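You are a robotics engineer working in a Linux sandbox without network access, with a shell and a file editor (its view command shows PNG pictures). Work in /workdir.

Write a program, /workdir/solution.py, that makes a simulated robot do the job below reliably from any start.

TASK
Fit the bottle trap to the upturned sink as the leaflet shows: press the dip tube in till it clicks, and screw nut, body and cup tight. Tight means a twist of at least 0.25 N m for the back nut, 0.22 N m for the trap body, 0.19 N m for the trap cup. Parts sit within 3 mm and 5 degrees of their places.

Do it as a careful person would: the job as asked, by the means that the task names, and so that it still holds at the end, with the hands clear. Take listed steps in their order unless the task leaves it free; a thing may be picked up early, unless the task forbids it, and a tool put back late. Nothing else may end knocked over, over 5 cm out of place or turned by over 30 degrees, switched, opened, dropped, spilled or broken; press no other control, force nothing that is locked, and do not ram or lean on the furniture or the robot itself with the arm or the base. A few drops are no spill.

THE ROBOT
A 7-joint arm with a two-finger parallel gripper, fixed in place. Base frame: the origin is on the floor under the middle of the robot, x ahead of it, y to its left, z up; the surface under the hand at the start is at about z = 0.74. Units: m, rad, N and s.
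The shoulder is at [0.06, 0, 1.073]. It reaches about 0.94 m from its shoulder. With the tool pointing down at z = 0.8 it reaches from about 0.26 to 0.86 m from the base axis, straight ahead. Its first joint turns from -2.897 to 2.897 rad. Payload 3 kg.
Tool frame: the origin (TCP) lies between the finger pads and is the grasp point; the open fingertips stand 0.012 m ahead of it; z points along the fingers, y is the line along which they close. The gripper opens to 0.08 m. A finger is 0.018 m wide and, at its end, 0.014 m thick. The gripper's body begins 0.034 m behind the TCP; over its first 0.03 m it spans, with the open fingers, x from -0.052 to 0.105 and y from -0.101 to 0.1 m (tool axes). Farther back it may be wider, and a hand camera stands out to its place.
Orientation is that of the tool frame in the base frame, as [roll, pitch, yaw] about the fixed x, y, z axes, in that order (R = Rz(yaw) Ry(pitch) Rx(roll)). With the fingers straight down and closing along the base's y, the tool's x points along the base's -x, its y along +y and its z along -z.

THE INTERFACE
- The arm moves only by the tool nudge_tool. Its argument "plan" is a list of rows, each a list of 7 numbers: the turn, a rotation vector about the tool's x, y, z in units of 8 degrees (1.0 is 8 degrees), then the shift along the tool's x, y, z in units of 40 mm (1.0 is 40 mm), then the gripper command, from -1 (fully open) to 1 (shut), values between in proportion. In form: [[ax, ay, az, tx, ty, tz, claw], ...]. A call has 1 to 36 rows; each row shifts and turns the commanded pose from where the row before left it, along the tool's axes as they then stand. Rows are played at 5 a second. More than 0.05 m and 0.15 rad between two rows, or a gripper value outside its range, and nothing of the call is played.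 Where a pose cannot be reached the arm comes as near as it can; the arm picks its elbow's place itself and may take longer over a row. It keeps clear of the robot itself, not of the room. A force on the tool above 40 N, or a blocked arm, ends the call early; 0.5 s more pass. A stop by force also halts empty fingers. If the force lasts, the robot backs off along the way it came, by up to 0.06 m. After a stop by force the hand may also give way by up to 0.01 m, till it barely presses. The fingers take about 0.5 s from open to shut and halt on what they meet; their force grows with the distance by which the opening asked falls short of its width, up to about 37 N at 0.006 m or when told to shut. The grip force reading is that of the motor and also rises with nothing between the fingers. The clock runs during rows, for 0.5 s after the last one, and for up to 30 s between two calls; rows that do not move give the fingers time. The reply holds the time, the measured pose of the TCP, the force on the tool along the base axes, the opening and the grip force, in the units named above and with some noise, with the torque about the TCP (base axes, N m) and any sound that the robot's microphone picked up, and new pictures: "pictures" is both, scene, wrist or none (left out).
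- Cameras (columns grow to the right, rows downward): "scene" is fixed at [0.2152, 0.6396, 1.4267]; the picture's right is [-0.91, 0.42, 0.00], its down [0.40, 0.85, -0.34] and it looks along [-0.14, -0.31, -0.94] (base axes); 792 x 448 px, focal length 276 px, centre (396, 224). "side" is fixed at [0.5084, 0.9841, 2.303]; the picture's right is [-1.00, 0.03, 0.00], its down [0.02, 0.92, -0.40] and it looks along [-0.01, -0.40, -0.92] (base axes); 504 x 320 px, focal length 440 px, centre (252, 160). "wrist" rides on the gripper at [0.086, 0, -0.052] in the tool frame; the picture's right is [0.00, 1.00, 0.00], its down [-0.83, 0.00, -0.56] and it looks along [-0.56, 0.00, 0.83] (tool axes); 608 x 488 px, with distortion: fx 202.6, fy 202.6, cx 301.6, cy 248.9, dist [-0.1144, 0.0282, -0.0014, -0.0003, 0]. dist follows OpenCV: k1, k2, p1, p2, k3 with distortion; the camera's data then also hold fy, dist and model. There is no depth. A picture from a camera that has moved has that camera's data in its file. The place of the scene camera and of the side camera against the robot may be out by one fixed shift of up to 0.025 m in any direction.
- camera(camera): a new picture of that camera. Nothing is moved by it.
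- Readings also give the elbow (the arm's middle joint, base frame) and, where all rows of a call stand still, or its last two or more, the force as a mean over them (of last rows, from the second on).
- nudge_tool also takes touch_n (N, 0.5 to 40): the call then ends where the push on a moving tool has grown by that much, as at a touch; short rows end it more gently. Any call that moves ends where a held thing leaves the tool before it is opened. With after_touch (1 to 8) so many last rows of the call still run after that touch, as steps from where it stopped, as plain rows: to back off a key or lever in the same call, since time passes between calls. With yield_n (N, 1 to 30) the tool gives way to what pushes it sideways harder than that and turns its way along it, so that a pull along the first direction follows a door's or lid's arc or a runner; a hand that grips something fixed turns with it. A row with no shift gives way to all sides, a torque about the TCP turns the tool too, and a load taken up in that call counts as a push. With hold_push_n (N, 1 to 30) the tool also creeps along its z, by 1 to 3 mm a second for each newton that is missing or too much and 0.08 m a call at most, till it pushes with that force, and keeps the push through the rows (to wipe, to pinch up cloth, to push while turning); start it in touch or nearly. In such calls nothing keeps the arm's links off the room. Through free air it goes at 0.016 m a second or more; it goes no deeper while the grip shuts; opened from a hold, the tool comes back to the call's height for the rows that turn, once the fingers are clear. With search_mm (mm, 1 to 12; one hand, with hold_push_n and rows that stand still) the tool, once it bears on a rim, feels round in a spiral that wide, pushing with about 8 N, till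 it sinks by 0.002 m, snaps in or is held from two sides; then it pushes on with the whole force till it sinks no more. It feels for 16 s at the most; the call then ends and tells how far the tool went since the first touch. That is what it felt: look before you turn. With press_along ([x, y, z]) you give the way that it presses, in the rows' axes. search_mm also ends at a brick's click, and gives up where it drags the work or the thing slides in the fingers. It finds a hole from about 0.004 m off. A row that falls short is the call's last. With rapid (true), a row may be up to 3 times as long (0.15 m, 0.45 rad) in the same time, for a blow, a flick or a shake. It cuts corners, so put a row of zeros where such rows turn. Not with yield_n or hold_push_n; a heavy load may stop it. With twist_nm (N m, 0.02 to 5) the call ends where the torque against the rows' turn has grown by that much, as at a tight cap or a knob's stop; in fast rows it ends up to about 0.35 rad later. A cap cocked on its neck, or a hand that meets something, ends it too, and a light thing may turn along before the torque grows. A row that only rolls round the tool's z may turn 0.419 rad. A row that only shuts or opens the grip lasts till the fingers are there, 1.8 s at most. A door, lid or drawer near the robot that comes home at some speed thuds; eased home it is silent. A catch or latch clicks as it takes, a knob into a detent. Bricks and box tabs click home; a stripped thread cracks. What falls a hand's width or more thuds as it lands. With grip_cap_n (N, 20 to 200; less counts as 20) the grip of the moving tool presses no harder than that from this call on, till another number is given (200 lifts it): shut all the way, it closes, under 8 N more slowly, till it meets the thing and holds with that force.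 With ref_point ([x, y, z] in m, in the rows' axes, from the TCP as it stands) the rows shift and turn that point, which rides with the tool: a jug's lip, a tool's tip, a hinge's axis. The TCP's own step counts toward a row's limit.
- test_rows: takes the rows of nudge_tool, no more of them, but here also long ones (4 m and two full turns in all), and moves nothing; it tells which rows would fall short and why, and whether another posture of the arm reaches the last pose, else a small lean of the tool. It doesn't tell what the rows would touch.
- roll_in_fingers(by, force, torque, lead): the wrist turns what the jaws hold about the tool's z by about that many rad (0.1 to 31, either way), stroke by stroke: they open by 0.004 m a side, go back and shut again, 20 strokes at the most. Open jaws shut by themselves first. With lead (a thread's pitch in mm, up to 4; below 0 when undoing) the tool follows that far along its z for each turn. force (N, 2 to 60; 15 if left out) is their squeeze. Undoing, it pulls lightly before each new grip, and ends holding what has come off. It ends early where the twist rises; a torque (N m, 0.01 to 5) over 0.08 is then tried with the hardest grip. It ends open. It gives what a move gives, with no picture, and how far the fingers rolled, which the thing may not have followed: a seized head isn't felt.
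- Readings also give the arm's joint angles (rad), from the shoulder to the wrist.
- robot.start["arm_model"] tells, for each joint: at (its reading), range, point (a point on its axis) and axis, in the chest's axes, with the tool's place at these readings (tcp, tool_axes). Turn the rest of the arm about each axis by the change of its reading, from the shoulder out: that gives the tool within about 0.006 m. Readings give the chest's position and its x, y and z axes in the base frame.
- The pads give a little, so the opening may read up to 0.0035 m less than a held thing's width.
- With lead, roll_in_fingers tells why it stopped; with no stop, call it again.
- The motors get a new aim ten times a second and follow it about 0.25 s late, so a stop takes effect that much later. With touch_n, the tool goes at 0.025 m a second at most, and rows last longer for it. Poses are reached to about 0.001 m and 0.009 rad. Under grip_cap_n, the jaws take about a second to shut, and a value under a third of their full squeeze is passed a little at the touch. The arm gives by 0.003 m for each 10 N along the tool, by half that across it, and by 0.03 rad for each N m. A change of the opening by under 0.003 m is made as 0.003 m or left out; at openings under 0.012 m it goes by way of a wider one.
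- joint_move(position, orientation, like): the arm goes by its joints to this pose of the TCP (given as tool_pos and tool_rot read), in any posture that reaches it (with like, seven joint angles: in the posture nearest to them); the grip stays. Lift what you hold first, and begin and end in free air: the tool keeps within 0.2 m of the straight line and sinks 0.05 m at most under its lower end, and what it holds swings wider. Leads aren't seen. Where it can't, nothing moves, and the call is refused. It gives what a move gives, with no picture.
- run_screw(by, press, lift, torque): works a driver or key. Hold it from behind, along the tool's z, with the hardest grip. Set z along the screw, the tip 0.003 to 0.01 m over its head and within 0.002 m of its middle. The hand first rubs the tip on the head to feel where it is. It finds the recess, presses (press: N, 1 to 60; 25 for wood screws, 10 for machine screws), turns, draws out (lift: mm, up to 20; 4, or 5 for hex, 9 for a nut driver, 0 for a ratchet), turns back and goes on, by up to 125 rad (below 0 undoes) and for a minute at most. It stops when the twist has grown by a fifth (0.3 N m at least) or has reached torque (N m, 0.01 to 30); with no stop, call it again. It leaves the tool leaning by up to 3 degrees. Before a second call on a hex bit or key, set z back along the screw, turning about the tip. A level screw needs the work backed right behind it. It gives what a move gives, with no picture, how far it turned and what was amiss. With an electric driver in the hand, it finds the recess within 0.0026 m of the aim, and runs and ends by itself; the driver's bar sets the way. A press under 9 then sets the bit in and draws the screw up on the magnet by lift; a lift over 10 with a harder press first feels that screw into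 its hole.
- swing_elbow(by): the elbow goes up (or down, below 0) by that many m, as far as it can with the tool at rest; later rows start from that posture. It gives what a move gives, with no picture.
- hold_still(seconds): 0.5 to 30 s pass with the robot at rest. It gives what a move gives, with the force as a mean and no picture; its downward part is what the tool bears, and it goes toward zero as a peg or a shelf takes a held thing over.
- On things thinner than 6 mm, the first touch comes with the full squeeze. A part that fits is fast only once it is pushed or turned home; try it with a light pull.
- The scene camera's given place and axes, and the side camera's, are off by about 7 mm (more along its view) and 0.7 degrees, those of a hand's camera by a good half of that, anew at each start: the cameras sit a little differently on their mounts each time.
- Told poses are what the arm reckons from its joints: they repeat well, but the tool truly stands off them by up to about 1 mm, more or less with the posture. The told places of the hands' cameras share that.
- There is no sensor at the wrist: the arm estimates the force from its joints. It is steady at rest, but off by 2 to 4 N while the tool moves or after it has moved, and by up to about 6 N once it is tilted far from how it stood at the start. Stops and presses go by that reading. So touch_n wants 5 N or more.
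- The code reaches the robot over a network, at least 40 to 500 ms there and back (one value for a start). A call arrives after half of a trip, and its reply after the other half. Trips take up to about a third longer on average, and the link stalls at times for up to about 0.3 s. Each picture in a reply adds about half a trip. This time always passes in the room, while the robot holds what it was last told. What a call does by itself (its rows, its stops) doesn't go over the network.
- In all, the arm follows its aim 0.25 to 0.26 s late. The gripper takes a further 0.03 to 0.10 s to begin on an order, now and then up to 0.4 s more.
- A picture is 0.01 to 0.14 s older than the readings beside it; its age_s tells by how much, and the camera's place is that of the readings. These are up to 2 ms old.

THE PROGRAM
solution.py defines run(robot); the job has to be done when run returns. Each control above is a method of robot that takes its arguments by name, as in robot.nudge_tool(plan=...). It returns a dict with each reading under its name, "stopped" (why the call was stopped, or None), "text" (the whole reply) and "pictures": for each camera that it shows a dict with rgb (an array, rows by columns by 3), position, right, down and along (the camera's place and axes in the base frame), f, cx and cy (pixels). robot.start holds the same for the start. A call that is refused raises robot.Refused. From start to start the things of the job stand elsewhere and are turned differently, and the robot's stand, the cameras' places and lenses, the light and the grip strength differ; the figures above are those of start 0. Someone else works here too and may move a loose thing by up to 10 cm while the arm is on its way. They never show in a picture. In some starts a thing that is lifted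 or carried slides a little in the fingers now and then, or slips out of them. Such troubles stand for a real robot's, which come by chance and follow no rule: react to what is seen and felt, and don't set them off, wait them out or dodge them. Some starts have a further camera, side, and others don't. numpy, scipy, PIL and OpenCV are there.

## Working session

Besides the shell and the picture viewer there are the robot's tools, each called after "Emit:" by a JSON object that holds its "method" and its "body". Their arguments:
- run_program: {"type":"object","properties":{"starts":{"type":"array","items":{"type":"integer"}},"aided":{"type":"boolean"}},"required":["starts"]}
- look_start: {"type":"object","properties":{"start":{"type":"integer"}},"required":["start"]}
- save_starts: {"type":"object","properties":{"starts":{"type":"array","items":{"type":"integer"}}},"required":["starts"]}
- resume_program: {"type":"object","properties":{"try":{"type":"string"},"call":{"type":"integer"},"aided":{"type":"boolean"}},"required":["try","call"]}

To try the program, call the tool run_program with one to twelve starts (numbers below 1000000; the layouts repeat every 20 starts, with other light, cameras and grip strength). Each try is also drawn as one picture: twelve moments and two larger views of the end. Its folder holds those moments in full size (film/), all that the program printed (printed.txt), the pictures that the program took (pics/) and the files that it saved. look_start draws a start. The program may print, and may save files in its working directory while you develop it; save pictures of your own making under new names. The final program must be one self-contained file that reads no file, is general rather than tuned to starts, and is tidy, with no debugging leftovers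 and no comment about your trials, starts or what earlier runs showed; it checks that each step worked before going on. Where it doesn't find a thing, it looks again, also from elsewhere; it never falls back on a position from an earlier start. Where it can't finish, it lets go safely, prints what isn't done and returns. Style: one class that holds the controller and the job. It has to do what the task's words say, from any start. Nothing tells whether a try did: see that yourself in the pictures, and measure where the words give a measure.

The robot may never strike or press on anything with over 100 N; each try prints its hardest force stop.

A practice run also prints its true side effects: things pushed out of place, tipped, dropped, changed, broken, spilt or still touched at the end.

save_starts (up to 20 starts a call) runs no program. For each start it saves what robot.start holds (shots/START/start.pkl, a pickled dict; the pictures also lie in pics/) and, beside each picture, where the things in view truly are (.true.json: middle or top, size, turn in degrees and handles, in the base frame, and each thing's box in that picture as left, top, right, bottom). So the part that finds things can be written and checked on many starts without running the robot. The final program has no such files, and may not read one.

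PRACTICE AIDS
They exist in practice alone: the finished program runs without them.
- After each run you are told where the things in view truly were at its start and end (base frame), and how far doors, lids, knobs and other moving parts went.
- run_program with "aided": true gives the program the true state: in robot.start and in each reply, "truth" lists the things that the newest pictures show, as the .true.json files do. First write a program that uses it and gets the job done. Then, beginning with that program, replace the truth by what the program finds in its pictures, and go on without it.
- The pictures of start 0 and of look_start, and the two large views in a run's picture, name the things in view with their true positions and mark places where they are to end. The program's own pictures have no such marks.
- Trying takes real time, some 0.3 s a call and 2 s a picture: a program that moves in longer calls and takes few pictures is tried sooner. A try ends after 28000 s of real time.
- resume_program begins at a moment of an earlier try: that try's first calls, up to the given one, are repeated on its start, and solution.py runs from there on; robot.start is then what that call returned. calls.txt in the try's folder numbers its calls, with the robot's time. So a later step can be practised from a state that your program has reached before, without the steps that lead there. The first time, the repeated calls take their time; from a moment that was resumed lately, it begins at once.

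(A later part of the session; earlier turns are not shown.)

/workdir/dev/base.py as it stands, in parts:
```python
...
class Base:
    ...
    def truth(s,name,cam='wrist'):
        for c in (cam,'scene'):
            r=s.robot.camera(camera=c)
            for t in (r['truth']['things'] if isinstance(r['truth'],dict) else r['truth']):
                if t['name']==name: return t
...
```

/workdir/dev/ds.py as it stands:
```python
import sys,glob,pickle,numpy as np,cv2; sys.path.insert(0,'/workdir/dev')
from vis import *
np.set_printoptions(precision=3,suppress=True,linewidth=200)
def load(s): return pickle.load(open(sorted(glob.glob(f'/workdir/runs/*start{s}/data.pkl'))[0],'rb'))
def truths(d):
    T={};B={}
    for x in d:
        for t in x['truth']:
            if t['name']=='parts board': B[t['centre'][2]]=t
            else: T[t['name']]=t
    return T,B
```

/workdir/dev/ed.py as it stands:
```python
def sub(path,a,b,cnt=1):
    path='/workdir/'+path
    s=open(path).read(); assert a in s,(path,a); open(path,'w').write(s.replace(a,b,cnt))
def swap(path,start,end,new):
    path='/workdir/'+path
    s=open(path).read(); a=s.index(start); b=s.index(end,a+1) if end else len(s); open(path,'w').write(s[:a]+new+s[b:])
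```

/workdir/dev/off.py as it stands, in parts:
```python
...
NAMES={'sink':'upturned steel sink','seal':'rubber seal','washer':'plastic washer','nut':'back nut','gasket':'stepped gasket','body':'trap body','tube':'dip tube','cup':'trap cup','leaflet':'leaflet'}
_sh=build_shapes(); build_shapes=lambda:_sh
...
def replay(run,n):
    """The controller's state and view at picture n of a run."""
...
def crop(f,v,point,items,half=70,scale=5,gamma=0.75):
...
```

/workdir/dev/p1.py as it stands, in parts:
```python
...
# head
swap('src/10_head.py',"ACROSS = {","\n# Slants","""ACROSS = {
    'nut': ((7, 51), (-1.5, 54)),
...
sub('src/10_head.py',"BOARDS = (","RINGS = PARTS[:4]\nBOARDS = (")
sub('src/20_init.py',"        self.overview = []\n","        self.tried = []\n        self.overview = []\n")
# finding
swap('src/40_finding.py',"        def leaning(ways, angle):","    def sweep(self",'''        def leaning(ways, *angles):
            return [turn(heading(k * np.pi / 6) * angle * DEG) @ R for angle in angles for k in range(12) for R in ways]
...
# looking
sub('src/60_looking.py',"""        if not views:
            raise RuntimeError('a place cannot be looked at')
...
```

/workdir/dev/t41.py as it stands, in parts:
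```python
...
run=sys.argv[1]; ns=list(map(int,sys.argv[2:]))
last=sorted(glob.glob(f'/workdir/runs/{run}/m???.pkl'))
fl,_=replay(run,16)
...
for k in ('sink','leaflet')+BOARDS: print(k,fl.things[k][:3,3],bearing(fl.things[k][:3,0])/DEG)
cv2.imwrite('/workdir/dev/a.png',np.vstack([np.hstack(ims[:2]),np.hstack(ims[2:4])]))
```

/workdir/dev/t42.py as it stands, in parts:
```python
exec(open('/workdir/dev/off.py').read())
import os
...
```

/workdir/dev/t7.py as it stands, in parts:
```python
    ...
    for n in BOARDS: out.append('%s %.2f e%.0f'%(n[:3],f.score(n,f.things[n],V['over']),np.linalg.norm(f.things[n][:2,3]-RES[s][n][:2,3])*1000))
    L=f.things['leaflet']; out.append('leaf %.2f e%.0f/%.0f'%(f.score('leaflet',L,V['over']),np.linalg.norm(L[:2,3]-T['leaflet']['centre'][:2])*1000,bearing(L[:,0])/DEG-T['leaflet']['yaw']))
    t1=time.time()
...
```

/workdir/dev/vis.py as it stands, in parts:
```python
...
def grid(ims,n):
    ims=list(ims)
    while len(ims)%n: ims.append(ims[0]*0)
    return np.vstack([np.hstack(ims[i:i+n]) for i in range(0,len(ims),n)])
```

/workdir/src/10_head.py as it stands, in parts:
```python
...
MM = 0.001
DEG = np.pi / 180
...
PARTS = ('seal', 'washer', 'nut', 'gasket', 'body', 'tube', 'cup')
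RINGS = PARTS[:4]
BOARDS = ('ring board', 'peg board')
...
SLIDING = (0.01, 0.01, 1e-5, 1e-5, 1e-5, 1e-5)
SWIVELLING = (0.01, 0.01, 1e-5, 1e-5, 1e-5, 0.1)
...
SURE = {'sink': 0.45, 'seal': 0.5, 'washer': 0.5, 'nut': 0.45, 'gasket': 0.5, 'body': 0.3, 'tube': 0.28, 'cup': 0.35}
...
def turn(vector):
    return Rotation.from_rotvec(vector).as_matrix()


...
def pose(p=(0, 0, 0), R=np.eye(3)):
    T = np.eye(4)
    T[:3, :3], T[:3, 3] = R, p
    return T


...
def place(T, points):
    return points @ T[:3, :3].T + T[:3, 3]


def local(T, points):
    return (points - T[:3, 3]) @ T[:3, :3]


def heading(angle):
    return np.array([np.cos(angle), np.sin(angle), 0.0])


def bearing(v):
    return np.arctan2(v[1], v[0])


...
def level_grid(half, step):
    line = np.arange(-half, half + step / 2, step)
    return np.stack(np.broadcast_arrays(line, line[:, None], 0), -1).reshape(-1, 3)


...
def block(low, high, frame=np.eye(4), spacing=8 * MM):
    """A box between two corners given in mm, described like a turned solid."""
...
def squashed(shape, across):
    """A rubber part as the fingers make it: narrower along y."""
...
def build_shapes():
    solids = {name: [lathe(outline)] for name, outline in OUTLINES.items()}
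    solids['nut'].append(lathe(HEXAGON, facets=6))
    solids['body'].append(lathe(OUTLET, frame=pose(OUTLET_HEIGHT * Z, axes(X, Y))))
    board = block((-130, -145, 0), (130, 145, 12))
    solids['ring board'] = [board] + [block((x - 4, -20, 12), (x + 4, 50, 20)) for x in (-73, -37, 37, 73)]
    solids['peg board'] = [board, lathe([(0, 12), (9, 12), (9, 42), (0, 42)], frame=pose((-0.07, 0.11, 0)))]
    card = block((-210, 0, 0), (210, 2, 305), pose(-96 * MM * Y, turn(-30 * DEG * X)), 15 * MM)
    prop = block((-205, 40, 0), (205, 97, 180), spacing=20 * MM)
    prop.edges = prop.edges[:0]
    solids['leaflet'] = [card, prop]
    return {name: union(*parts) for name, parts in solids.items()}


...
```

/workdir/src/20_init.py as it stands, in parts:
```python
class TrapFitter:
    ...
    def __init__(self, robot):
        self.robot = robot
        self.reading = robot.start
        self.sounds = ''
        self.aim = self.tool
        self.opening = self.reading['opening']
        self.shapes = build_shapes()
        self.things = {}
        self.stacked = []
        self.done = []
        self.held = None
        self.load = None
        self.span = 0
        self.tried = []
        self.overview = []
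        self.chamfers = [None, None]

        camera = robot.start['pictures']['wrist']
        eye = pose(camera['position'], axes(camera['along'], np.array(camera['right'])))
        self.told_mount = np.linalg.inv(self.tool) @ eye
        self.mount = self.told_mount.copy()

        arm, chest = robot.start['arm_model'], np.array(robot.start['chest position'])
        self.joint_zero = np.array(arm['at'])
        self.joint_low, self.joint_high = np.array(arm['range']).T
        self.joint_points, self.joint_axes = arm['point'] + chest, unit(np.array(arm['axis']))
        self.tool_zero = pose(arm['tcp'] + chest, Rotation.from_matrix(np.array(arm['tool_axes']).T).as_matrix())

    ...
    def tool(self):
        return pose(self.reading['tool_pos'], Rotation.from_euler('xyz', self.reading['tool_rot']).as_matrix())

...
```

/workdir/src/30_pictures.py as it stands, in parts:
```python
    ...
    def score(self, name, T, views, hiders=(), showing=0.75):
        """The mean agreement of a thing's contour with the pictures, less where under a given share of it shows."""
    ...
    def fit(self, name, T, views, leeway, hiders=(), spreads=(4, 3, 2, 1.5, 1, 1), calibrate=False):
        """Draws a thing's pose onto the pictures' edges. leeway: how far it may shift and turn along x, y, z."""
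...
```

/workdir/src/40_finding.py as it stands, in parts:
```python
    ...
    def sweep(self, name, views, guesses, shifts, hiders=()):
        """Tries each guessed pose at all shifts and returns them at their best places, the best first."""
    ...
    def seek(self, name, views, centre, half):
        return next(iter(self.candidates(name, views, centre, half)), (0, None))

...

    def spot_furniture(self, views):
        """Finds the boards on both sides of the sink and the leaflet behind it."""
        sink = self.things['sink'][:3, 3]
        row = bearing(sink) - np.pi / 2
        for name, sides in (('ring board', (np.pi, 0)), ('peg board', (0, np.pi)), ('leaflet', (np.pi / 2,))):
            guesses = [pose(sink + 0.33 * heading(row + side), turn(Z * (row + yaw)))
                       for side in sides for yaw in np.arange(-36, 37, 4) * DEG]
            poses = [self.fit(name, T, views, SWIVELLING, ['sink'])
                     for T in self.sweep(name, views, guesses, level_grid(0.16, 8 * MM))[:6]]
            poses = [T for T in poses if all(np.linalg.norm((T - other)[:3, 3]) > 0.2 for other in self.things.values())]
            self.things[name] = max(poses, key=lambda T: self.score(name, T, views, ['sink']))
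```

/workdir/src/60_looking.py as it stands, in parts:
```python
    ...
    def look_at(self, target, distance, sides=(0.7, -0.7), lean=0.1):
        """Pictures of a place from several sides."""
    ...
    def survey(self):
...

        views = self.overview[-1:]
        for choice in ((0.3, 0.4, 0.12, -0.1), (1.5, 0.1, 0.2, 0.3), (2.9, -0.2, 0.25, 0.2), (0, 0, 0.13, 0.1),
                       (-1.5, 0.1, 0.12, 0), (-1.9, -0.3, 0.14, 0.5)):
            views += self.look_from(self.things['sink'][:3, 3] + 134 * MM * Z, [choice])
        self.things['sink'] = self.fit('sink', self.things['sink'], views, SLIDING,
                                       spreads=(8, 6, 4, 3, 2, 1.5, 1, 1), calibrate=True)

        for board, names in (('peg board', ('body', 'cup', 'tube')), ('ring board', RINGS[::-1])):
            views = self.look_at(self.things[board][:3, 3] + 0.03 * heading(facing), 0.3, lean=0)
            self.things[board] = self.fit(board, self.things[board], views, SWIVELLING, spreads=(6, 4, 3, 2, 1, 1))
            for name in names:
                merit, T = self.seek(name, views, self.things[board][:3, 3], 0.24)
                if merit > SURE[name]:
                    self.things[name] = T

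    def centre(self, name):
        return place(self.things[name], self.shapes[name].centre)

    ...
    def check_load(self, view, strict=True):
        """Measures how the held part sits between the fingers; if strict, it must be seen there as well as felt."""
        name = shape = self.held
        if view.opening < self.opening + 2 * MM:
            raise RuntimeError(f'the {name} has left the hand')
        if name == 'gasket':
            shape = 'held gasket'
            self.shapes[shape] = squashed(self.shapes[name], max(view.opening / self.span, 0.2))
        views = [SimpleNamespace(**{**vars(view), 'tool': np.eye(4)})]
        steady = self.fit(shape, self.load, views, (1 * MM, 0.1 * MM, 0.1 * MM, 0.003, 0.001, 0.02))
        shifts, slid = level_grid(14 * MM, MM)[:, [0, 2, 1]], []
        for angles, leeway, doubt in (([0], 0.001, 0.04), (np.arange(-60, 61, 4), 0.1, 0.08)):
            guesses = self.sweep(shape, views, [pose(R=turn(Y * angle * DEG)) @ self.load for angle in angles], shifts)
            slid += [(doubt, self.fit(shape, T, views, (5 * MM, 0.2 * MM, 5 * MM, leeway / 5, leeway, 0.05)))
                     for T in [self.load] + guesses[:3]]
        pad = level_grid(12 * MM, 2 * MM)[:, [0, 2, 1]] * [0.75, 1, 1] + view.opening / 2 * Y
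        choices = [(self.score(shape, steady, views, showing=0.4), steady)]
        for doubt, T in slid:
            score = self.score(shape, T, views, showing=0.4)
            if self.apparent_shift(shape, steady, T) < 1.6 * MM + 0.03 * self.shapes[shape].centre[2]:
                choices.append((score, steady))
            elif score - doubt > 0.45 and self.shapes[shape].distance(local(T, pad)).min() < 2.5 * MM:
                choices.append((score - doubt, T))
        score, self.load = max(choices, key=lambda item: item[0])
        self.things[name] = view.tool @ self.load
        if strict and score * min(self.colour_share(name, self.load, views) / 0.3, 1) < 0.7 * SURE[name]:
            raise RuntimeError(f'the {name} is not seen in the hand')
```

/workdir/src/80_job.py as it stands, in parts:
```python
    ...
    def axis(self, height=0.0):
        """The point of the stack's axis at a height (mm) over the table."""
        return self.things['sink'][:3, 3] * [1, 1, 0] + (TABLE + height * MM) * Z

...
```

```bash
cd /workdir; cat dev/ed.py; cp -r src dev/src_w10a; python - <<'EOF'
import sys; sys.path.insert(0,'dev')
from ed import *
sub('10_head.py', """    solids['ring board'] = [board] + [block((x - 4, -20, 12), (x + 4, 50, 20)) for x in (-73, -37, 37, 73)]
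""", """    solids['board'] = [board]
    solids['rails'] = [block((x - 4, -20, 12), (x + 4, 50, 20)) for x in (-73, -37, 37, 73)]
    solids['ring board'] = [board] + solids['rails']
""")
s=open('src/40_finding.py').read()
i=s.index('    def spot_furniture')
s=s[:i]+'''    def spot_furniture(self, views):
        """Finds the boards on both sides of the sink, tells them apart by the rails on one, and finds the leaflet."""
        sink, found = self.things['sink'][:3, 3], []
        row = bearing(sink) - np.pi / 2
        for shape, side in (('board', np.pi), ('board', 0), ('leaflet', np.pi / 2)):
            guesses = [pose(sink + 0.33 * heading(row + side), turn(Z * (row + yaw * DEG))) for yaw in range(-36, 37, 4)]
            poses = [self.fit(shape, T, views, SWIVELLING, ['sink'])
                     for T in self.sweep(shape, views, guesses, level_grid(0.16, 8 * MM))[:6]]
            found.append(max(poses, key=lambda T: self.score(shape, T, views, ['sink'])))
        self.things['leaflet'] = found.pop()
        self.things.update(zip(BOARDS, sorted(found, key=lambda T: -self.score('rails', T, views, ['sink']))))
'''
open('src/40_finding.py','w').write(s)
EOF
cat > dev/t43.py <<'EOF'
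exec(open('/workdir/dev/off.py').read())
import os
for run in sys.argv[1:]:
    run=os.path.basename(run)
    if not os.path.exists(f'/workdir/runs/{run}/m001.pkl'): continue
    n=1
    while True:
        f,v=replay(run,n)
        if 'sink' in f.things: break
        n+=1
    V=[replay(run,k)[1] for k in (n,n+1,n+2)]
    fl,_=replay(run,n+14)
    f.things={'sink':f.fit('sink',f.things['sink'],V,SLIDING,spreads=(8,6,4,3,2))}
    f.spot_furniture(V)
    print(run,n,'rails',[round(float(f.score('rails',f.things[b],V,['sink'])),2) for b in BOARDS],'board',[round(float(f.score('board',f.things[b],V,['sink'])),2) for b in BOARDS],'leaf %.2f'%f.score('leaflet',f.things['leaflet'],V,['sink']),'d',[int(np.linalg.norm((f.things[b]-fl.things[b])[:3,3])*1000) for b in BOARDS+('leaflet',)],flush=True)
EOF
export OMP_NUM_THREADS=1 OPENBLAS_NUM_THREADS=1
python dev/t43.py runs/04[124]_* > /tmp/a.out 2>&1 & python dev/t43.py runs/04[67]_* > /tmp/b.out 2>&1; wait; cat /tmp/a.out /tmp/b.out
```

```text
def sub(path,a,b,cnt=1):
    path='/workdir/'+path
    s=open(path).read(); assert a in s,(path,a); open(path,'w').write(s.replace(a,b,cnt))
def swap(path,start,end,new):
    path='/workdir/'+path
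    s=open(path).read(); a=s.index(start); b=s.index(end,a+1) if end else len(s); open(path,'w').write(s[:a]+new+s[b:])
Traceback (most recent call last):
  File "/workdir/dev/t43.py", line 15, in <module>
    print(run,n,'rails',[round(float(f.score('rails',f.things[b],V,['sink'])),2) for b in BOARDS],'board',[round(float(f.score('board',f.things[b],V,['sink'])),2) for b in BOARDS],'leaf %.2f'%f.score('leaflet',f.things['leaflet'],V,['sink']),'d',[int(np.linalg.norm((f.things[b]-fl.things[b])[:3,3])*1000) for b in BOARDS+('leaflet',)],flush=True)
                                     ~~~~~~~^^^^^^^^^^^^^^^^^^^^^^^^^^^^^^^^
  File "<string>", line 438, in score
  File "<string>", line 407, in contour
KeyError: 'rails'
Traceback (most recent call last):
  File "/workdir/dev/t43.py", line 15, in <module>
    print(run,n,'rails',[round(float(f.score('rails',f.things[b],V,['sink'])),2) for b in BOARDS],'board',[round(float(f.score('board',f.things[b],V,['sink'])),2) for b in BOARDS],'leaf %.2f'%f.score('leaflet',f.things['leaflet'],V,['sink']),'d',[int(np.linalg.norm((f.things[b]-fl.things[b])[:3,3])*1000) for b in BOARDS+('leaflet',)],flush=True)
                                     ~~~~~~~^^^^^^^^^^^^^^^^^^^^^^^^^^^^^^^^
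  File "<string>", line 438, in score
  File "<string>", line 407, in contour
KeyError: 'rails'Traceback (most recent call last):
  File "<stdin>", line 3, in <module>
  File "/workdir/dev/ed.py", line 3, in sub
    s=open(path).read(); assert a in s,(path,a); open(path,'w').write(s.replace(a,b,cnt))
      ~~~~^^^^^^
FileNotFoundError: [Errno 2] No such file or directory: '/workdir/10_head.py'
```

```bash
cd /workdir; python - <<'EOF'
import sys; sys.path.insert(0,'dev')
from ed import *
sub('src/10_head.py', """    solids['ring board'] = [board] + [block((x - 4, -20, 12), (x + 4, 50, 20)) for x in (-73, -37, 37, 73)]
""", """    solids['board'] = [board]
    solids['rails'] = [block((x - 4, -20, 12), (x + 4, 50, 20)) for x in (-73, -37, 37, 73)]
    solids['ring board'] = [board] + solids['rails']
""")
swap('src/40_finding.py','    def spot_furniture',None,'''    def spot_furniture(self, views):
        """Finds the boards on both sides of the sink, tells them apart by the rails on one, and finds the leaflet."""
        sink, found = self.things['sink'][:3, 3], []
        row = bearing(sink) - np.pi / 2
        for shape, side in (('board', np.pi), ('board', 0), ('leaflet', np.pi / 2)):
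            guesses = [pose(sink + 0.33 * heading(row + side), turn(Z * (row + yaw * DEG))) for yaw in range(-36, 37, 4)]
            poses = [self.fit(shape, T, views, SWIVELLING, ['sink'])
                     for T in self.sweep(shape, views, guesses, level_grid(0.16, 8 * MM))[:6]]
            found.append(max(poses, key=lambda T: self.score(shape, T, views, ['sink'])))
        self.things['leaflet'] = found.pop()
        self.things.update(zip(BOARDS, sorted(found, key=lambda T: -self.score('rails', T, views, ['sink']))))
''')
EOF
export OMP_NUM_THREADS=1 OPENBLAS_NUM_THREADS=1
python dev/t43.py runs/04[124]_* > /tmp/a.out 2>&1 & python dev/t43.py runs/04[67]_* > /tmp/b.out 2>&1; wait; cat /tmp/a.out /tmp/b.out
```

```text
041_start0 2 rails [0.28, 0.01] board [0.71, 0.72] leaf 0.79 d [2, 0, 0]
041_start2 2 rails [0.23, 0.0] board [0.68, 0.61] leaf 0.75 d [5, 2, 0]
042_start21 2 rails [0.16, 0.01] board [0.67, 0.81] leaf 0.68 d [4, 2, 0]
042_start23 2 rails [0.4, 0.01] board [0.66, 0.68] leaf 0.59 d [2, 3, 0]
042_start25 2 rails [0.39, 0.03] board [0.7, 0.76] leaf 0.71 d [4, 4, 0]
042_start26 2 rails [0.34, -0.05] board [0.7, 0.73] leaf 0.73 d [2, 3, 0]
044_start24 2 rails [0.39, -0.0] board [0.74, 0.73] leaf 0.75 d [3, 4, 0]
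044_start27 2 rails [0.29, 0.04] board [0.84, 0.63] leaf 0.67 d [6, 5, 0]
044_start28 2 rails [0.4, -0.03] board [0.76, 0.71] leaf 0.86 d [1, 1, 0]
044_start29 2 rails [0.38, -0.03] board [0.77, 0.59] leaf 0.81 d [1, 0, 0]
044_start30 2 rails [0.41, -0.02] board [0.72, 0.61] leaf 0.76 d [3, 3, 0]
044_start31 2 rails [0.31, 0.09] board [0.81, 0.74] leaf 0.76 d [7, 6, 0]
046_start32 2 rails [0.31, 0.02] board [0.69, 0.68] leaf 0.69 d [3, 3, 0]
046_start33 2 rails [0.29, 0.07] board [0.68, 0.82] leaf 0.65 d [668, 666, 0]
046_start34 2 rails [0.32, -0.0] board [0.66, 0.65] leaf 0.73 d [7, 8, 0]
046_start35 2 rails [0.41, 0.03] board [0.8, 0.87] leaf 0.80 d [3, 4, 0]
046_start36 2 rails [0.38, 0.02] board [0.72, 0.71] leaf 0.75 d [1, 2, 0]
046_start37 2 rails [0.28, 0.01] board [0.76, 0.58] leaf 0.78 d [4, 5, 0]
046_start38 2 rails [0.33, 0.03] board [0.83, 0.71] leaf 0.74 d [4, 3, 0]
046_start39 2 rails [0.39, -0.05] board [0.73, 0.63] leaf 0.85 d [1, 0, 0]
047_start32 2 rails [0.31, 0.03] board [0.69, 0.65] leaf 0.68 d [2, 3, 0]
047_start33 2 rails [0.31, 0.07] board [0.7, 0.81] leaf 0.64 d [668, 667, 0]
047_start34 2 rails [0.31, -0.0] board [0.63, 0.65] leaf 0.74 d [7, 9, 0]
047_start35 2 rails [0.4, 0.03] board [0.8, 0.87] leaf 0.80 d [4, 5, 0]
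047_start36 2 rails [0.39, 0.02] board [0.72, 0.7] leaf 0.76 d [2, 2, 0]
047_start37 2 rails [0.3, 0.01] board [0.76, 0.59] leaf 0.77 d [4, 5, 0]
047_start38 2 rails [0.31, 0.05] board [0.83, 0.7] leaf 0.72 d [4, 3, 0]
047_start39 2 rails [0.39, -0.05] board [0.72, 0.62] leaf 0.85 d [0, 0, 0]
```

```bash
cd /workdir; cat > dev/t44.py <<'EOF'
exec(open('/workdir/dev/off.py').read())
import os
res={}
ims=[]
for run in sorted(glob.glob('/workdir/runs/04[1247]_*')):
    run=os.path.basename(run); seq=[]
    for m in sorted(glob.glob(f'/workdir/runs/{run}/m???.pkl')):
        st=pickle.load(open(m,'rb'))['state']
        if st['held']=='gasket': seq.append(replay(run,int(m[-7:-4])))
        elif seq: break
    if not seq: continue
    line=run+' '
    for key,lee in (('old',(1,0.1,0.1)),('z',(0.1,0.1,1.5)),('xz',(0.3,0.1,1.5)),('free',(3,0.1,3))):
        load=seq[0][0].load
        for f,v in seq:
            f.shapes['held gasket']=squashed(f.shapes['gasket'],v.opening/0.04)
            hv=SimpleNamespace(**{**vars(v),'tool':np.eye(4)})
            load=f.fit('held gasket',load,[hv],tuple(np.array(lee)*MM)+(0.003,0.001,0.02))
        t=v.truth[NAMES['gasket']]
        e=(place(load,f.shapes['gasket'].centre)-local(v.tool,np.array(t['centre'])))*1000
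        res.setdefault(key,[]).append(e); line+=f' {key} {e.round(1)}'
        if key=='z' and len(ims)<12 and run>'044':
            f.things={}; ims.append(crop(f,hv,place(load,f.shapes['gasket'].centre),[('held gasket',load,(0,255,0))],half=50,scale=3))
    print(line,'op %.1f'%(v.opening*1000))
for k,e in res.items(): print(k,np.sqrt((np.array(e)**2).mean(0)),np.mean(e,0))
cv2.imwrite('/workdir/dev/a.png',grid(ims,4))
EOF
python dev/t44.py
```

```text
041_start0  old [ 0.3  1.  -0.3] z [ 0.4  1.  -0.4] xz [ 0.5  1.  -0.4] free [ 0.3  1.  -0.3] op 18.4
041_start2  old [-1.5  0.2 -0.3] z [-0.8  0.2 -0.6] xz [-0.8  0.2 -0.7] free [ 2.6  0.2 -2.8] op 18.6
042_start21  old [0.  0.1 0.5] z [0.3 0.1 0.3] xz [0.3 0.1 0.3] free [ 0.8 -0.  -0.1] op 18.0
042_start23  old [-1.5 -0.3  0.6] z [-0.  -0.4 -0. ] xz [-0.  -0.4 -0.1] free [ 3.2 -0.3 -1.8] op 19.1
042_start25  old [ 0.  -0.4  0.2] z [ 0.8 -0.4 -0.3] xz [ 0.9 -0.4 -0.3] free [ 2.2 -0.4 -1. ] op 18.9
042_start26  old [-0.3  0.3 -0. ] z [ 0.5  0.3 -0.5] xz [ 0.6  0.3 -0.5] free [ 3.5  0.2 -2.1] op 18.1
044_start27  old [-0.2  0.5  0.2] z [ 0.4  0.5 -0.3] xz [ 0.3  0.5 -0.2] free [-1.3  0.5  0.9] op 17.7
044_start28  old [ 2.8  0.3 -2.2] z [-0.2  0.3 -0.5] xz [-0.1  0.3 -0.5] free [ 0.4  0.3 -0.8] op 18.0
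044_start29  old [-0.1 -0.8  0.2] z [ 0.7 -0.8 -0.3] xz [ 0.7 -0.8 -0.3] free [ 3.9 -0.7 -2.2] op 18.2
044_start30  old [ 2.4 -0.1 -2.4] z [-0.4 -0.2 -0.6] xz [-0.4 -0.2 -0.6] free [ 3.3 -0.1 -3. ] op 18.0
044_start31  old [-0.6  0.3 -0.3] z [-0.9  0.3 -0.3] xz [-0.7  0.3 -0.4] free [ 2.3  0.1 -2.2] op 18.5
047_start32  old [ 2.8 -0.1 -1.4] z [ 0.6 -0.1 -0. ] xz [ 0.6 -0.1 -0.1] free [ 3.3 -0.2 -1.6] op 17.8
047_start34  old [ 1.7  0.2 -0.7] z [0.1 0.1 0.2] xz [0.1 0.1 0.1] free [ 3.5  0.2 -1.8] op 18.5
047_start35  old [ 2.4 -0.4 -1.5] z [ 1.  -0.4 -0.7] xz [ 1.  -0.4 -0.7] free [ 4.2 -0.3 -2.6] op 18.2
047_start36  old [ 2.2 -0.2 -0.8] z [ 0.4 -0.2  0.2] xz [ 0.5 -0.2  0.2] free [ 3.3 -0.2 -1.4] op 18.7
047_start37  old [-0.4  0.4 -0.4] z [-0.9  0.4 -0.1] xz [-0.8  0.4 -0.2] free [-0.4  0.4 -0.4] op 17.9
047_start38  old [ 4.7 -0.4 -2.3] z [ 0.4 -0.3  0.3] xz [ 0.5 -0.3  0.3] free [ 1.2 -0.4 -0.1] op 18.9
047_start39  old [ 2.3  0.6 -1.7] z [ 0.4  0.6 -0.5] xz [ 0.5  0.6 -0.6] free [ 0.3  0.6 -0.5] op 18.4
old [1.94 0.43 1.18] [ 0.95  0.05 -0.71]
z [0.58 0.43 0.4 ] [ 0.15  0.06 -0.24]
xz [0.59 0.43 0.42] [ 0.21  0.05 -0.27]
free [2.6  0.42 1.7 ] [ 2.03  0.06 -1.33]
```

View /workdir/dev/a.png

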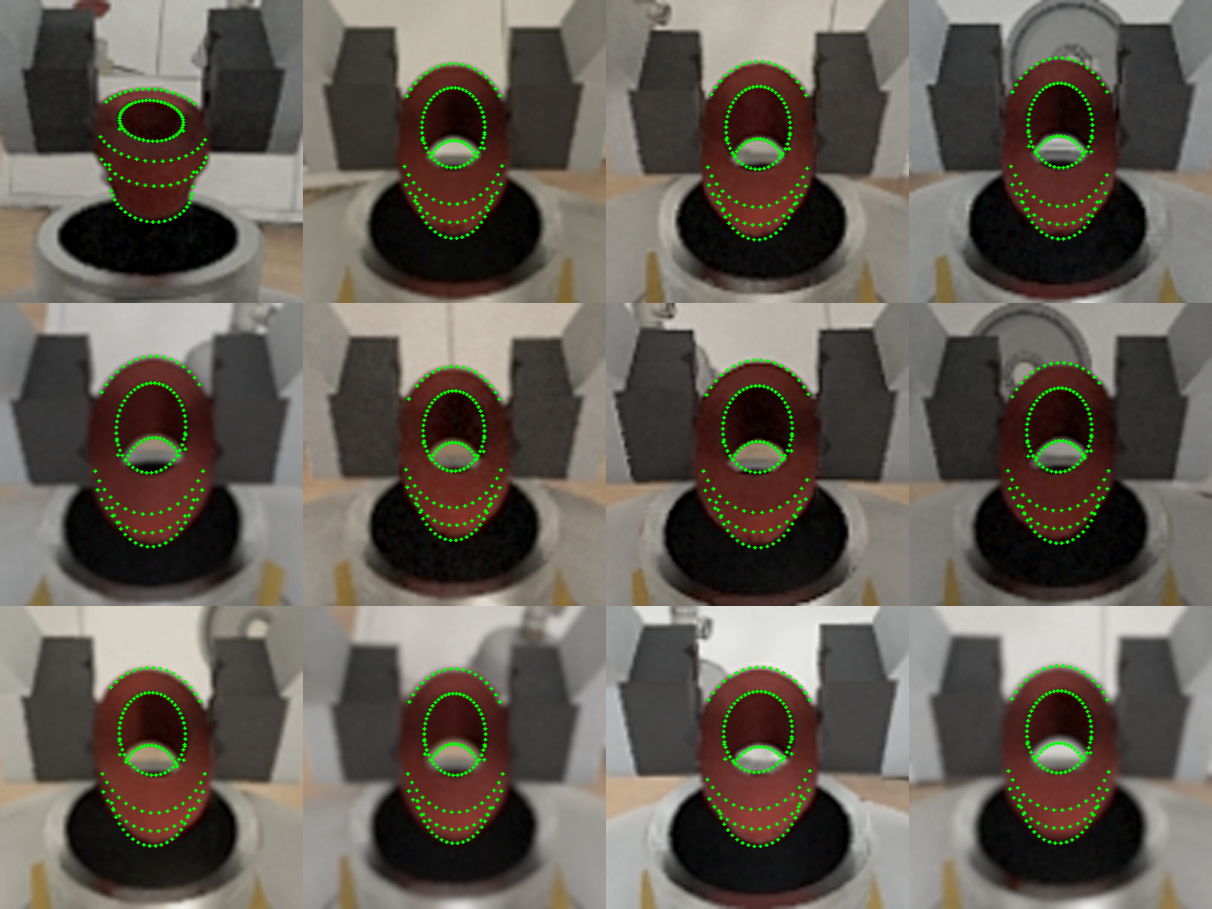

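```bash
cd /workdir; awk '/> install washer/{p=1} /> install nut/{p=0} p' runs/047_start33/log.txt | grep -v '\] *\. ' | grep -E 'check_load|lower|plan_grasp|inspect =|RAISED|hover' | cut -c1-190; cat > dev/t45.py <<'EOF'
exec(open('/workdir/dev/off.py').read())
import os
res={}
for run in sorted(glob.glob('/workdir/runs/04[47]_*')):
    run=os.path.basename(run); seqs=[]; last=None
    for m in sorted(glob.glob(f'/workdir/runs/{run}/m???.pkl')):
        st=pickle.load(open(m,'rb'))['state']; h=st['held']
        if h and h!='gasket':
            if h!=last: seqs.append([])
            seqs[-1].append(int(m[-7:-4]))
        last=h
    for ns in seqs:
        seq=[replay(run,n) for n in ns]; name=seq[0][0].held
        t=seq[-1][1].truth.get(NAMES[name])
        if not t or len(seq)<3: continue
        for key,lee in (('old',(1,0.1,0.1)),('z',(0.1,0.1,1.5)),('mix',(0.3,0.1,0.3)),('none',(0.01,0.01,0.01))):
            load=seq[0][0].load
            for f,v in seq:
                hv=SimpleNamespace(**{**vars(v),'tool':np.eye(4)})
                load=f.fit(name,load,[hv],tuple(np.array(lee)*MM)+(0.003,0.001,0.02))
            e=(place(v.tool@load,f.shapes[name].centre)-np.array(t['centre']))*1000
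            if np.linalg.norm(e)<6: res.setdefault((name,key),[]).append((np.hypot(*e[:2]),abs(e[2])))
for k,e in sorted(res.items()): print(k,len(e),np.sqrt((np.array(e)**2).mean(0)),np.max(e,0))
EOF
python dev/t45.py
```

```text
[91 231s]      < plan_grasp washer = plan(cost 1.8 slant 20 h 11 op 72 skew 0)  (1s)
[98 256s]      < pick = RAISED RuntimeError('the fingers met something beside the washer')  (12s)
[98 256s]    < fetch = RAISED RuntimeError('the fingers met something beside the washer')  (42s)
[104 264s]      < plan_grasp washer = plan(cost 1.8 slant 20 h 11 op 72 skew 0)  (1s)
[113 293s]        < check_load view = None washer at [183.  538.4 798.8] tilt 0.1 err [ 0.   0.4 -0.2] true tilt 0 load [ 3.8 -0.  13.4] axis [-34.2   0.2 -94. ] (0s)
[113 293s]      > hover washer
[116 299s]        < check_load view = None washer at [438.2 233.9 905.6] tilt 0.3 err [ 0.2  0.9 -0.4] true tilt 1 load [-3.7 -0.  16.4] axis [-34.2   0.1 -94. ] (0s)
[118 301s]        < check_load view = None washer at [441.3 226.3 884.8] tilt 0.3 err [-0.7  1.3 -0.2] true tilt 1 load [-3.7 -0.  16.4] axis [-34.2   0.  -94. ] (0s)
[118 301s]      < hover = arr  (11s)
[121 312s]      < lower 98.000 = 97.585  (9s)
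[129 323s]    < inspect = True  (6s)
('body', 'mix') 11 [0.7  0.23] [1.45 0.42]
('body', 'none') 11 [0.76 0.24] [1.46 0.49]
('body', 'old') 11 [0.71 0.22] [1.45 0.4 ]
('body', 'z') 11 [0.72 0.23] [1.44 0.42]
('cup', 'mix') 9 [0.81 0.53] [1.23 0.75]
('cup', 'none') 9 [0.98 0.47] [1.55 0.78]
('cup', 'old') 9 [0.79 0.48] [1.14 0.72]
('cup', 'z') 9 [0.96 0.58] [1.53 0.86]
('nut', 'mix') 13 [0.75 0.31] [1.29 0.59]
('nut', 'none') 13 [0.76 0.3 ] [1.58 0.61]
('nut', 'old') 13 [0.78 0.3 ] [1.2  0.63]
('nut', 'z') 13 [0.76 0.29] [1.59 0.53]
('seal', 'mix') 14 [0.72 0.44] [1.49 0.76]
('seal', 'none') 14 [1.02 0.39] [1.96 0.56]
('seal', 'old') 14 [0.65 0.4 ] [1.14 0.72]
('seal', 'z') 14 [0.93 0.73] [1.6  1.56]
('tube', 'mix') 16 [0.67 0.51] [1.84 1.13]
('tube', 'none') 16 [0.86 0.53] [1.77 1.18]
('tube', 'old') 16 [0.58 0.76] [1.07 2.04]
('tube', 'z') 16 [0.76 0.42] [1.68 0.71]
('washer', 'mix') 13 [0.51 0.25] [1.05 0.45]
('washer', 'none') 13 [0.49 0.27] [0.95 0.45]
('washer', 'old') 14 [1.26 0.38] [4.06 1.06]
('washer', 'z') 13 [0.49 0.34] [0.95 0.81]
```

```bash
cd /workdir; python - <<'EOF'
import sys; sys.path.insert(0,'dev')
from ed import *
sub('src/20_init.py',"""        self.done = []
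""","""        self.fast = set()
        self.done = []
        self.knocks = 0
""")
# ---- looking
swap('src/60_looking.py',"        for board, names in (('peg board'","    def centre(self",'''        self.spot_parts()

    def spot_parts(self):
        """Forgets where the loose parts were and looks over both boards for them."""
        loose = [name for name in PARTS if name not in self.stacked]
        views = {board: self.look_at(self.things[board][:3, 3] + 0.03 * heading(bearing(self.axis())), 0.3, lean=0)
                 for board in BOARDS[::-1]}
        self.things = {name: T for name, T in self.things.items() if name not in loose}
        self.chamfers = [None, None]
        for board in BOARDS:
            self.things[board] = self.fit(board, self.things[board], views[board], SWIVELLING, (), (6, 4, 3, 2, 1, 1))
        for name in sorted(loose, key=lambda name: -self.shapes[name].radius):
            board = BOARDS[name not in RINGS]
            merit, T = self.seek(name, views[board], self.things[board][:3, 3], 0.24)
            if merit > SURE[name]:
                self.things[name] = T

''')
sub('src/60_looking.py',"""        name = shape = self.held
""","""        name = shape = self.held
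        across, along = MM, 0.1 * MM
""")
sub('src/60_looking.py',"""            shape = 'held gasket'
""","""            shape, across, along = 'held gasket', 0.2 * MM, 1.5 * MM
""")
sub('src/60_looking.py',"(1 * MM, 0.1 * MM, 0.1 * MM, 0.003, 0.001, 0.02)","(across, 0.1 * MM, along, 0.003, 0.001, 0.02)")
EOF
sed -n 24,75p src/60_looking.py; grep -n "'body', 'cup', 'tube'" dev/src_w10a/60_looking.py; python - <<'EOF'
exec(open('/workdir/dev/off.py').read())
print({n:round(_sh[n].radius*1000) for n in PARTS})
EOF
```

```text
    def look_at(self, target, distance, sides=(0.7, -0.7), lean=0.1):
        """Pictures of a place from several sides."""
        views = []
        for side in sides if self.joints[6] < 0 else sides[::-1]:
            views += self.look_from(target, [(side * share, lean + more, distance + back, 0.17)
                                             for back in (0, 0.04, 0.1, 0.18) for share in (1, 0.6, 0.3)
                                             for more in (0, 0.2, 0.4)])
        return views

    def survey(self):
        """Finds the sink, calibrates the wrist camera on it, and finds the boards, the leaflet and the parts."""
        facing = bearing(self.tool[:3, 3])
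        for side in (0, -0.6, -1.2, 0.6, -1.8, 1.2):
            self.travel(pose(0.45 * heading(facing + side) + 1.2 * Z, self.downward(facing + side)))
            score, T = self.spot_sink(self.picture())
            if score > 0.45:
                break
        else:
            raise RuntimeError('the sink is not to be seen')
        self.things['sink'] = T
        facing, reach = bearing(T[:3, 3]), np.linalg.norm(T[:2, 3])
        for side, further in ((0.55, 0.08), (-0.55, 0.08), (0, -0.03)):
            self.travel(pose((reach + further) * heading(facing + side) + 1.13 * Z, self.downward(facing + side)))
            self.overview.append(self.picture())
        self.things['sink'] = self.fit('sink', T, self.overview, SLIDING, spreads=(8, 6, 4, 3, 2))
        self.spot_furniture(self.overview)

        views = self.overview[-1:]
        for choice in ((0.3, 0.4, 0.12, -0.1), (1.5, 0.1, 0.2, 0.3), (2.9, -0.2, 0.25, 0.2), (0, 0, 0.13, 0.1),
                       (-1.5, 0.1, 0.12, 0), (-1.9, -0.3, 0.14, 0.5)):
            views += self.look_from(self.things['sink'][:3, 3] + 134 * MM * Z, [choice])
        self.things['sink'] = self.fit('sink', self.things['sink'], views, SLIDING,
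                                       spreads=(8, 6, 4, 3, 2, 1.5, 1, 1), calibrate=True)

        self.spot_parts()

    def spot_parts(self):
        """Forgets where the loose parts were and looks over both boards for them."""
        loose = [name for name in PARTS if name not in self.stacked]
        views = {board: self.look_at(self.things[board][:3, 3] + 0.03 * heading(bearing(self.axis())), 0.3, lean=0)
                 for board in BOARDS[::-1]}
        self.things = {name: T for name, T in self.things.items() if name not in loose}
        self.chamfers = [None, None]
        for board in BOARDS:
            self.things[board] = self.fit(board, self.things[board], views[board], SWIVELLING, (), (6, 4, 3, 2, 1, 1))
        for name in sorted(loose, key=lambda name: -self.shapes[name].radius):
            board = BOARDS[name not in RINGS]
            merit, T = self.seek(name, views[board], self.things[board][:3, 3], 0.24)
            if merit > SURE[name]:
                self.things[name] = T

    def centre(self, name):
58:        for board, names in (('peg board', ('body', 'cup', 'tube')), ('ring board', RINGS[::-1])):
{'seal': 29, 'washer': 28, 'nut': 30, 'gasket': 20, 'body': 62, 'tube': 50, 'cup': 38}
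```

```bash
cd /workdir; cat runs/0[2-4]*/log.txt 2>/dev/null | grep -oE "stopped( in row [0-9]+)?: [^|]{0,110}" | sed -E 's/ in row [0-9]+//; s/[0-9]+(\.[0-9]+)?/N/g' | cut -c1-90 | sort | uniq -c | sort -rn | head -20; cat runs/0[2-4]*/log.txt | grep -oE "REFUSED.{0,140}" | sed -E 's/[0-9]+(\.[0-9]+)?/N/g' | sort | uniq -c | sort -rn | head; grep -h -o "leant.\{0,100\}" runs/0*/log.txt runs/0*/printed.txt| sed -E 's/[0-9]+(\.[0-9]+)?/N/g' | sort | uniq -c | head -5;  grep -h "leant" runs/0*/log.txt | head -3 | cut -c1-400
```

```text
    422 stopped: the force on the tool changed by as much as was asked; the commanded pose now lie
     76 stopped: the torque grew by the amount asked; the commanded pose is now the measured one 
     55 stopped: the force on the tool passed its limit at N N (the readings are from after the st
     23 stopped: the held thing left the tool; the commanded pose is now the measured one')  (Ns)
     16 stopped: the held thing left the tool; the commanded pose is now the measured one 
     14 stopped: the arm was blocked; the commanded pose is now the measured one')  (Ns)
      7 stopped: the arm was blocked; the commanded pose is now the measured one 
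      5 stopped: the arm was blocked (forearm on something outside); the commanded pose is now the
      4 stopped: the held thing left the tool; the commanded pose is now the measured one thud
      4 stopped: the arm was blocked (arm near the robot's body); the commanded pose is now the me
      2 stopped: the arm was blocked (hand on something outside); the commanded pose is now the me
      1 stopped: the held thing left the tool; the commanded pose is now the measured one thud, th
    237 REFUSED joint_move it found no way there; nothing moved
      1 leant on something, up to N N 
      9 leant on something, up to N N | hardest press of base, trunk or arm so far: N N 
      2 leant on something, up to N N | hardest press of base, trunk or arm so far: N N | stopped in row N: th
      9 leant on something, up to N N | hardest press of base, trunk or arm so far: N N | stopped in row N: the
      1 leant on something, up to N N | stopped in row N: the arm was blocked; the commanded pose is now the mea
[411 801s]        . nudge 2  p [546.3 420.4 813.7] e [0. 0. 0.] F [1.6 1.5 0.5] tz 0.08 op 42.1 j7 -2.43 the forearm leant on something, up to 38 N | hardest press of base, trunk or arm so far: 37 N | stopped in row 2: the arm was blocked (forearm on something outside); the commanded pose is now the measured one 
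[412 802s]      . nudge 1  p [546.6 421.1 814.1] e [0.3 0.7 0.4] F [2.1 1.7 0.9] tz 0.11 op 55.9 j7 -2.43 the forearm leant on something, up to 13 N | hardest press of base, trunk or arm so far: 37 N 
[413 804s]      . nudge 6  p [545.  420.5 852.1] e [-1.3  0.1 -1.6] F [2.4 0.5 1.3] tz -0.02 op 55.9 j7 -2.45 the forearm leant on something, up to 7 N | hardest press of base, trunk or arm so far: 37 N 
```

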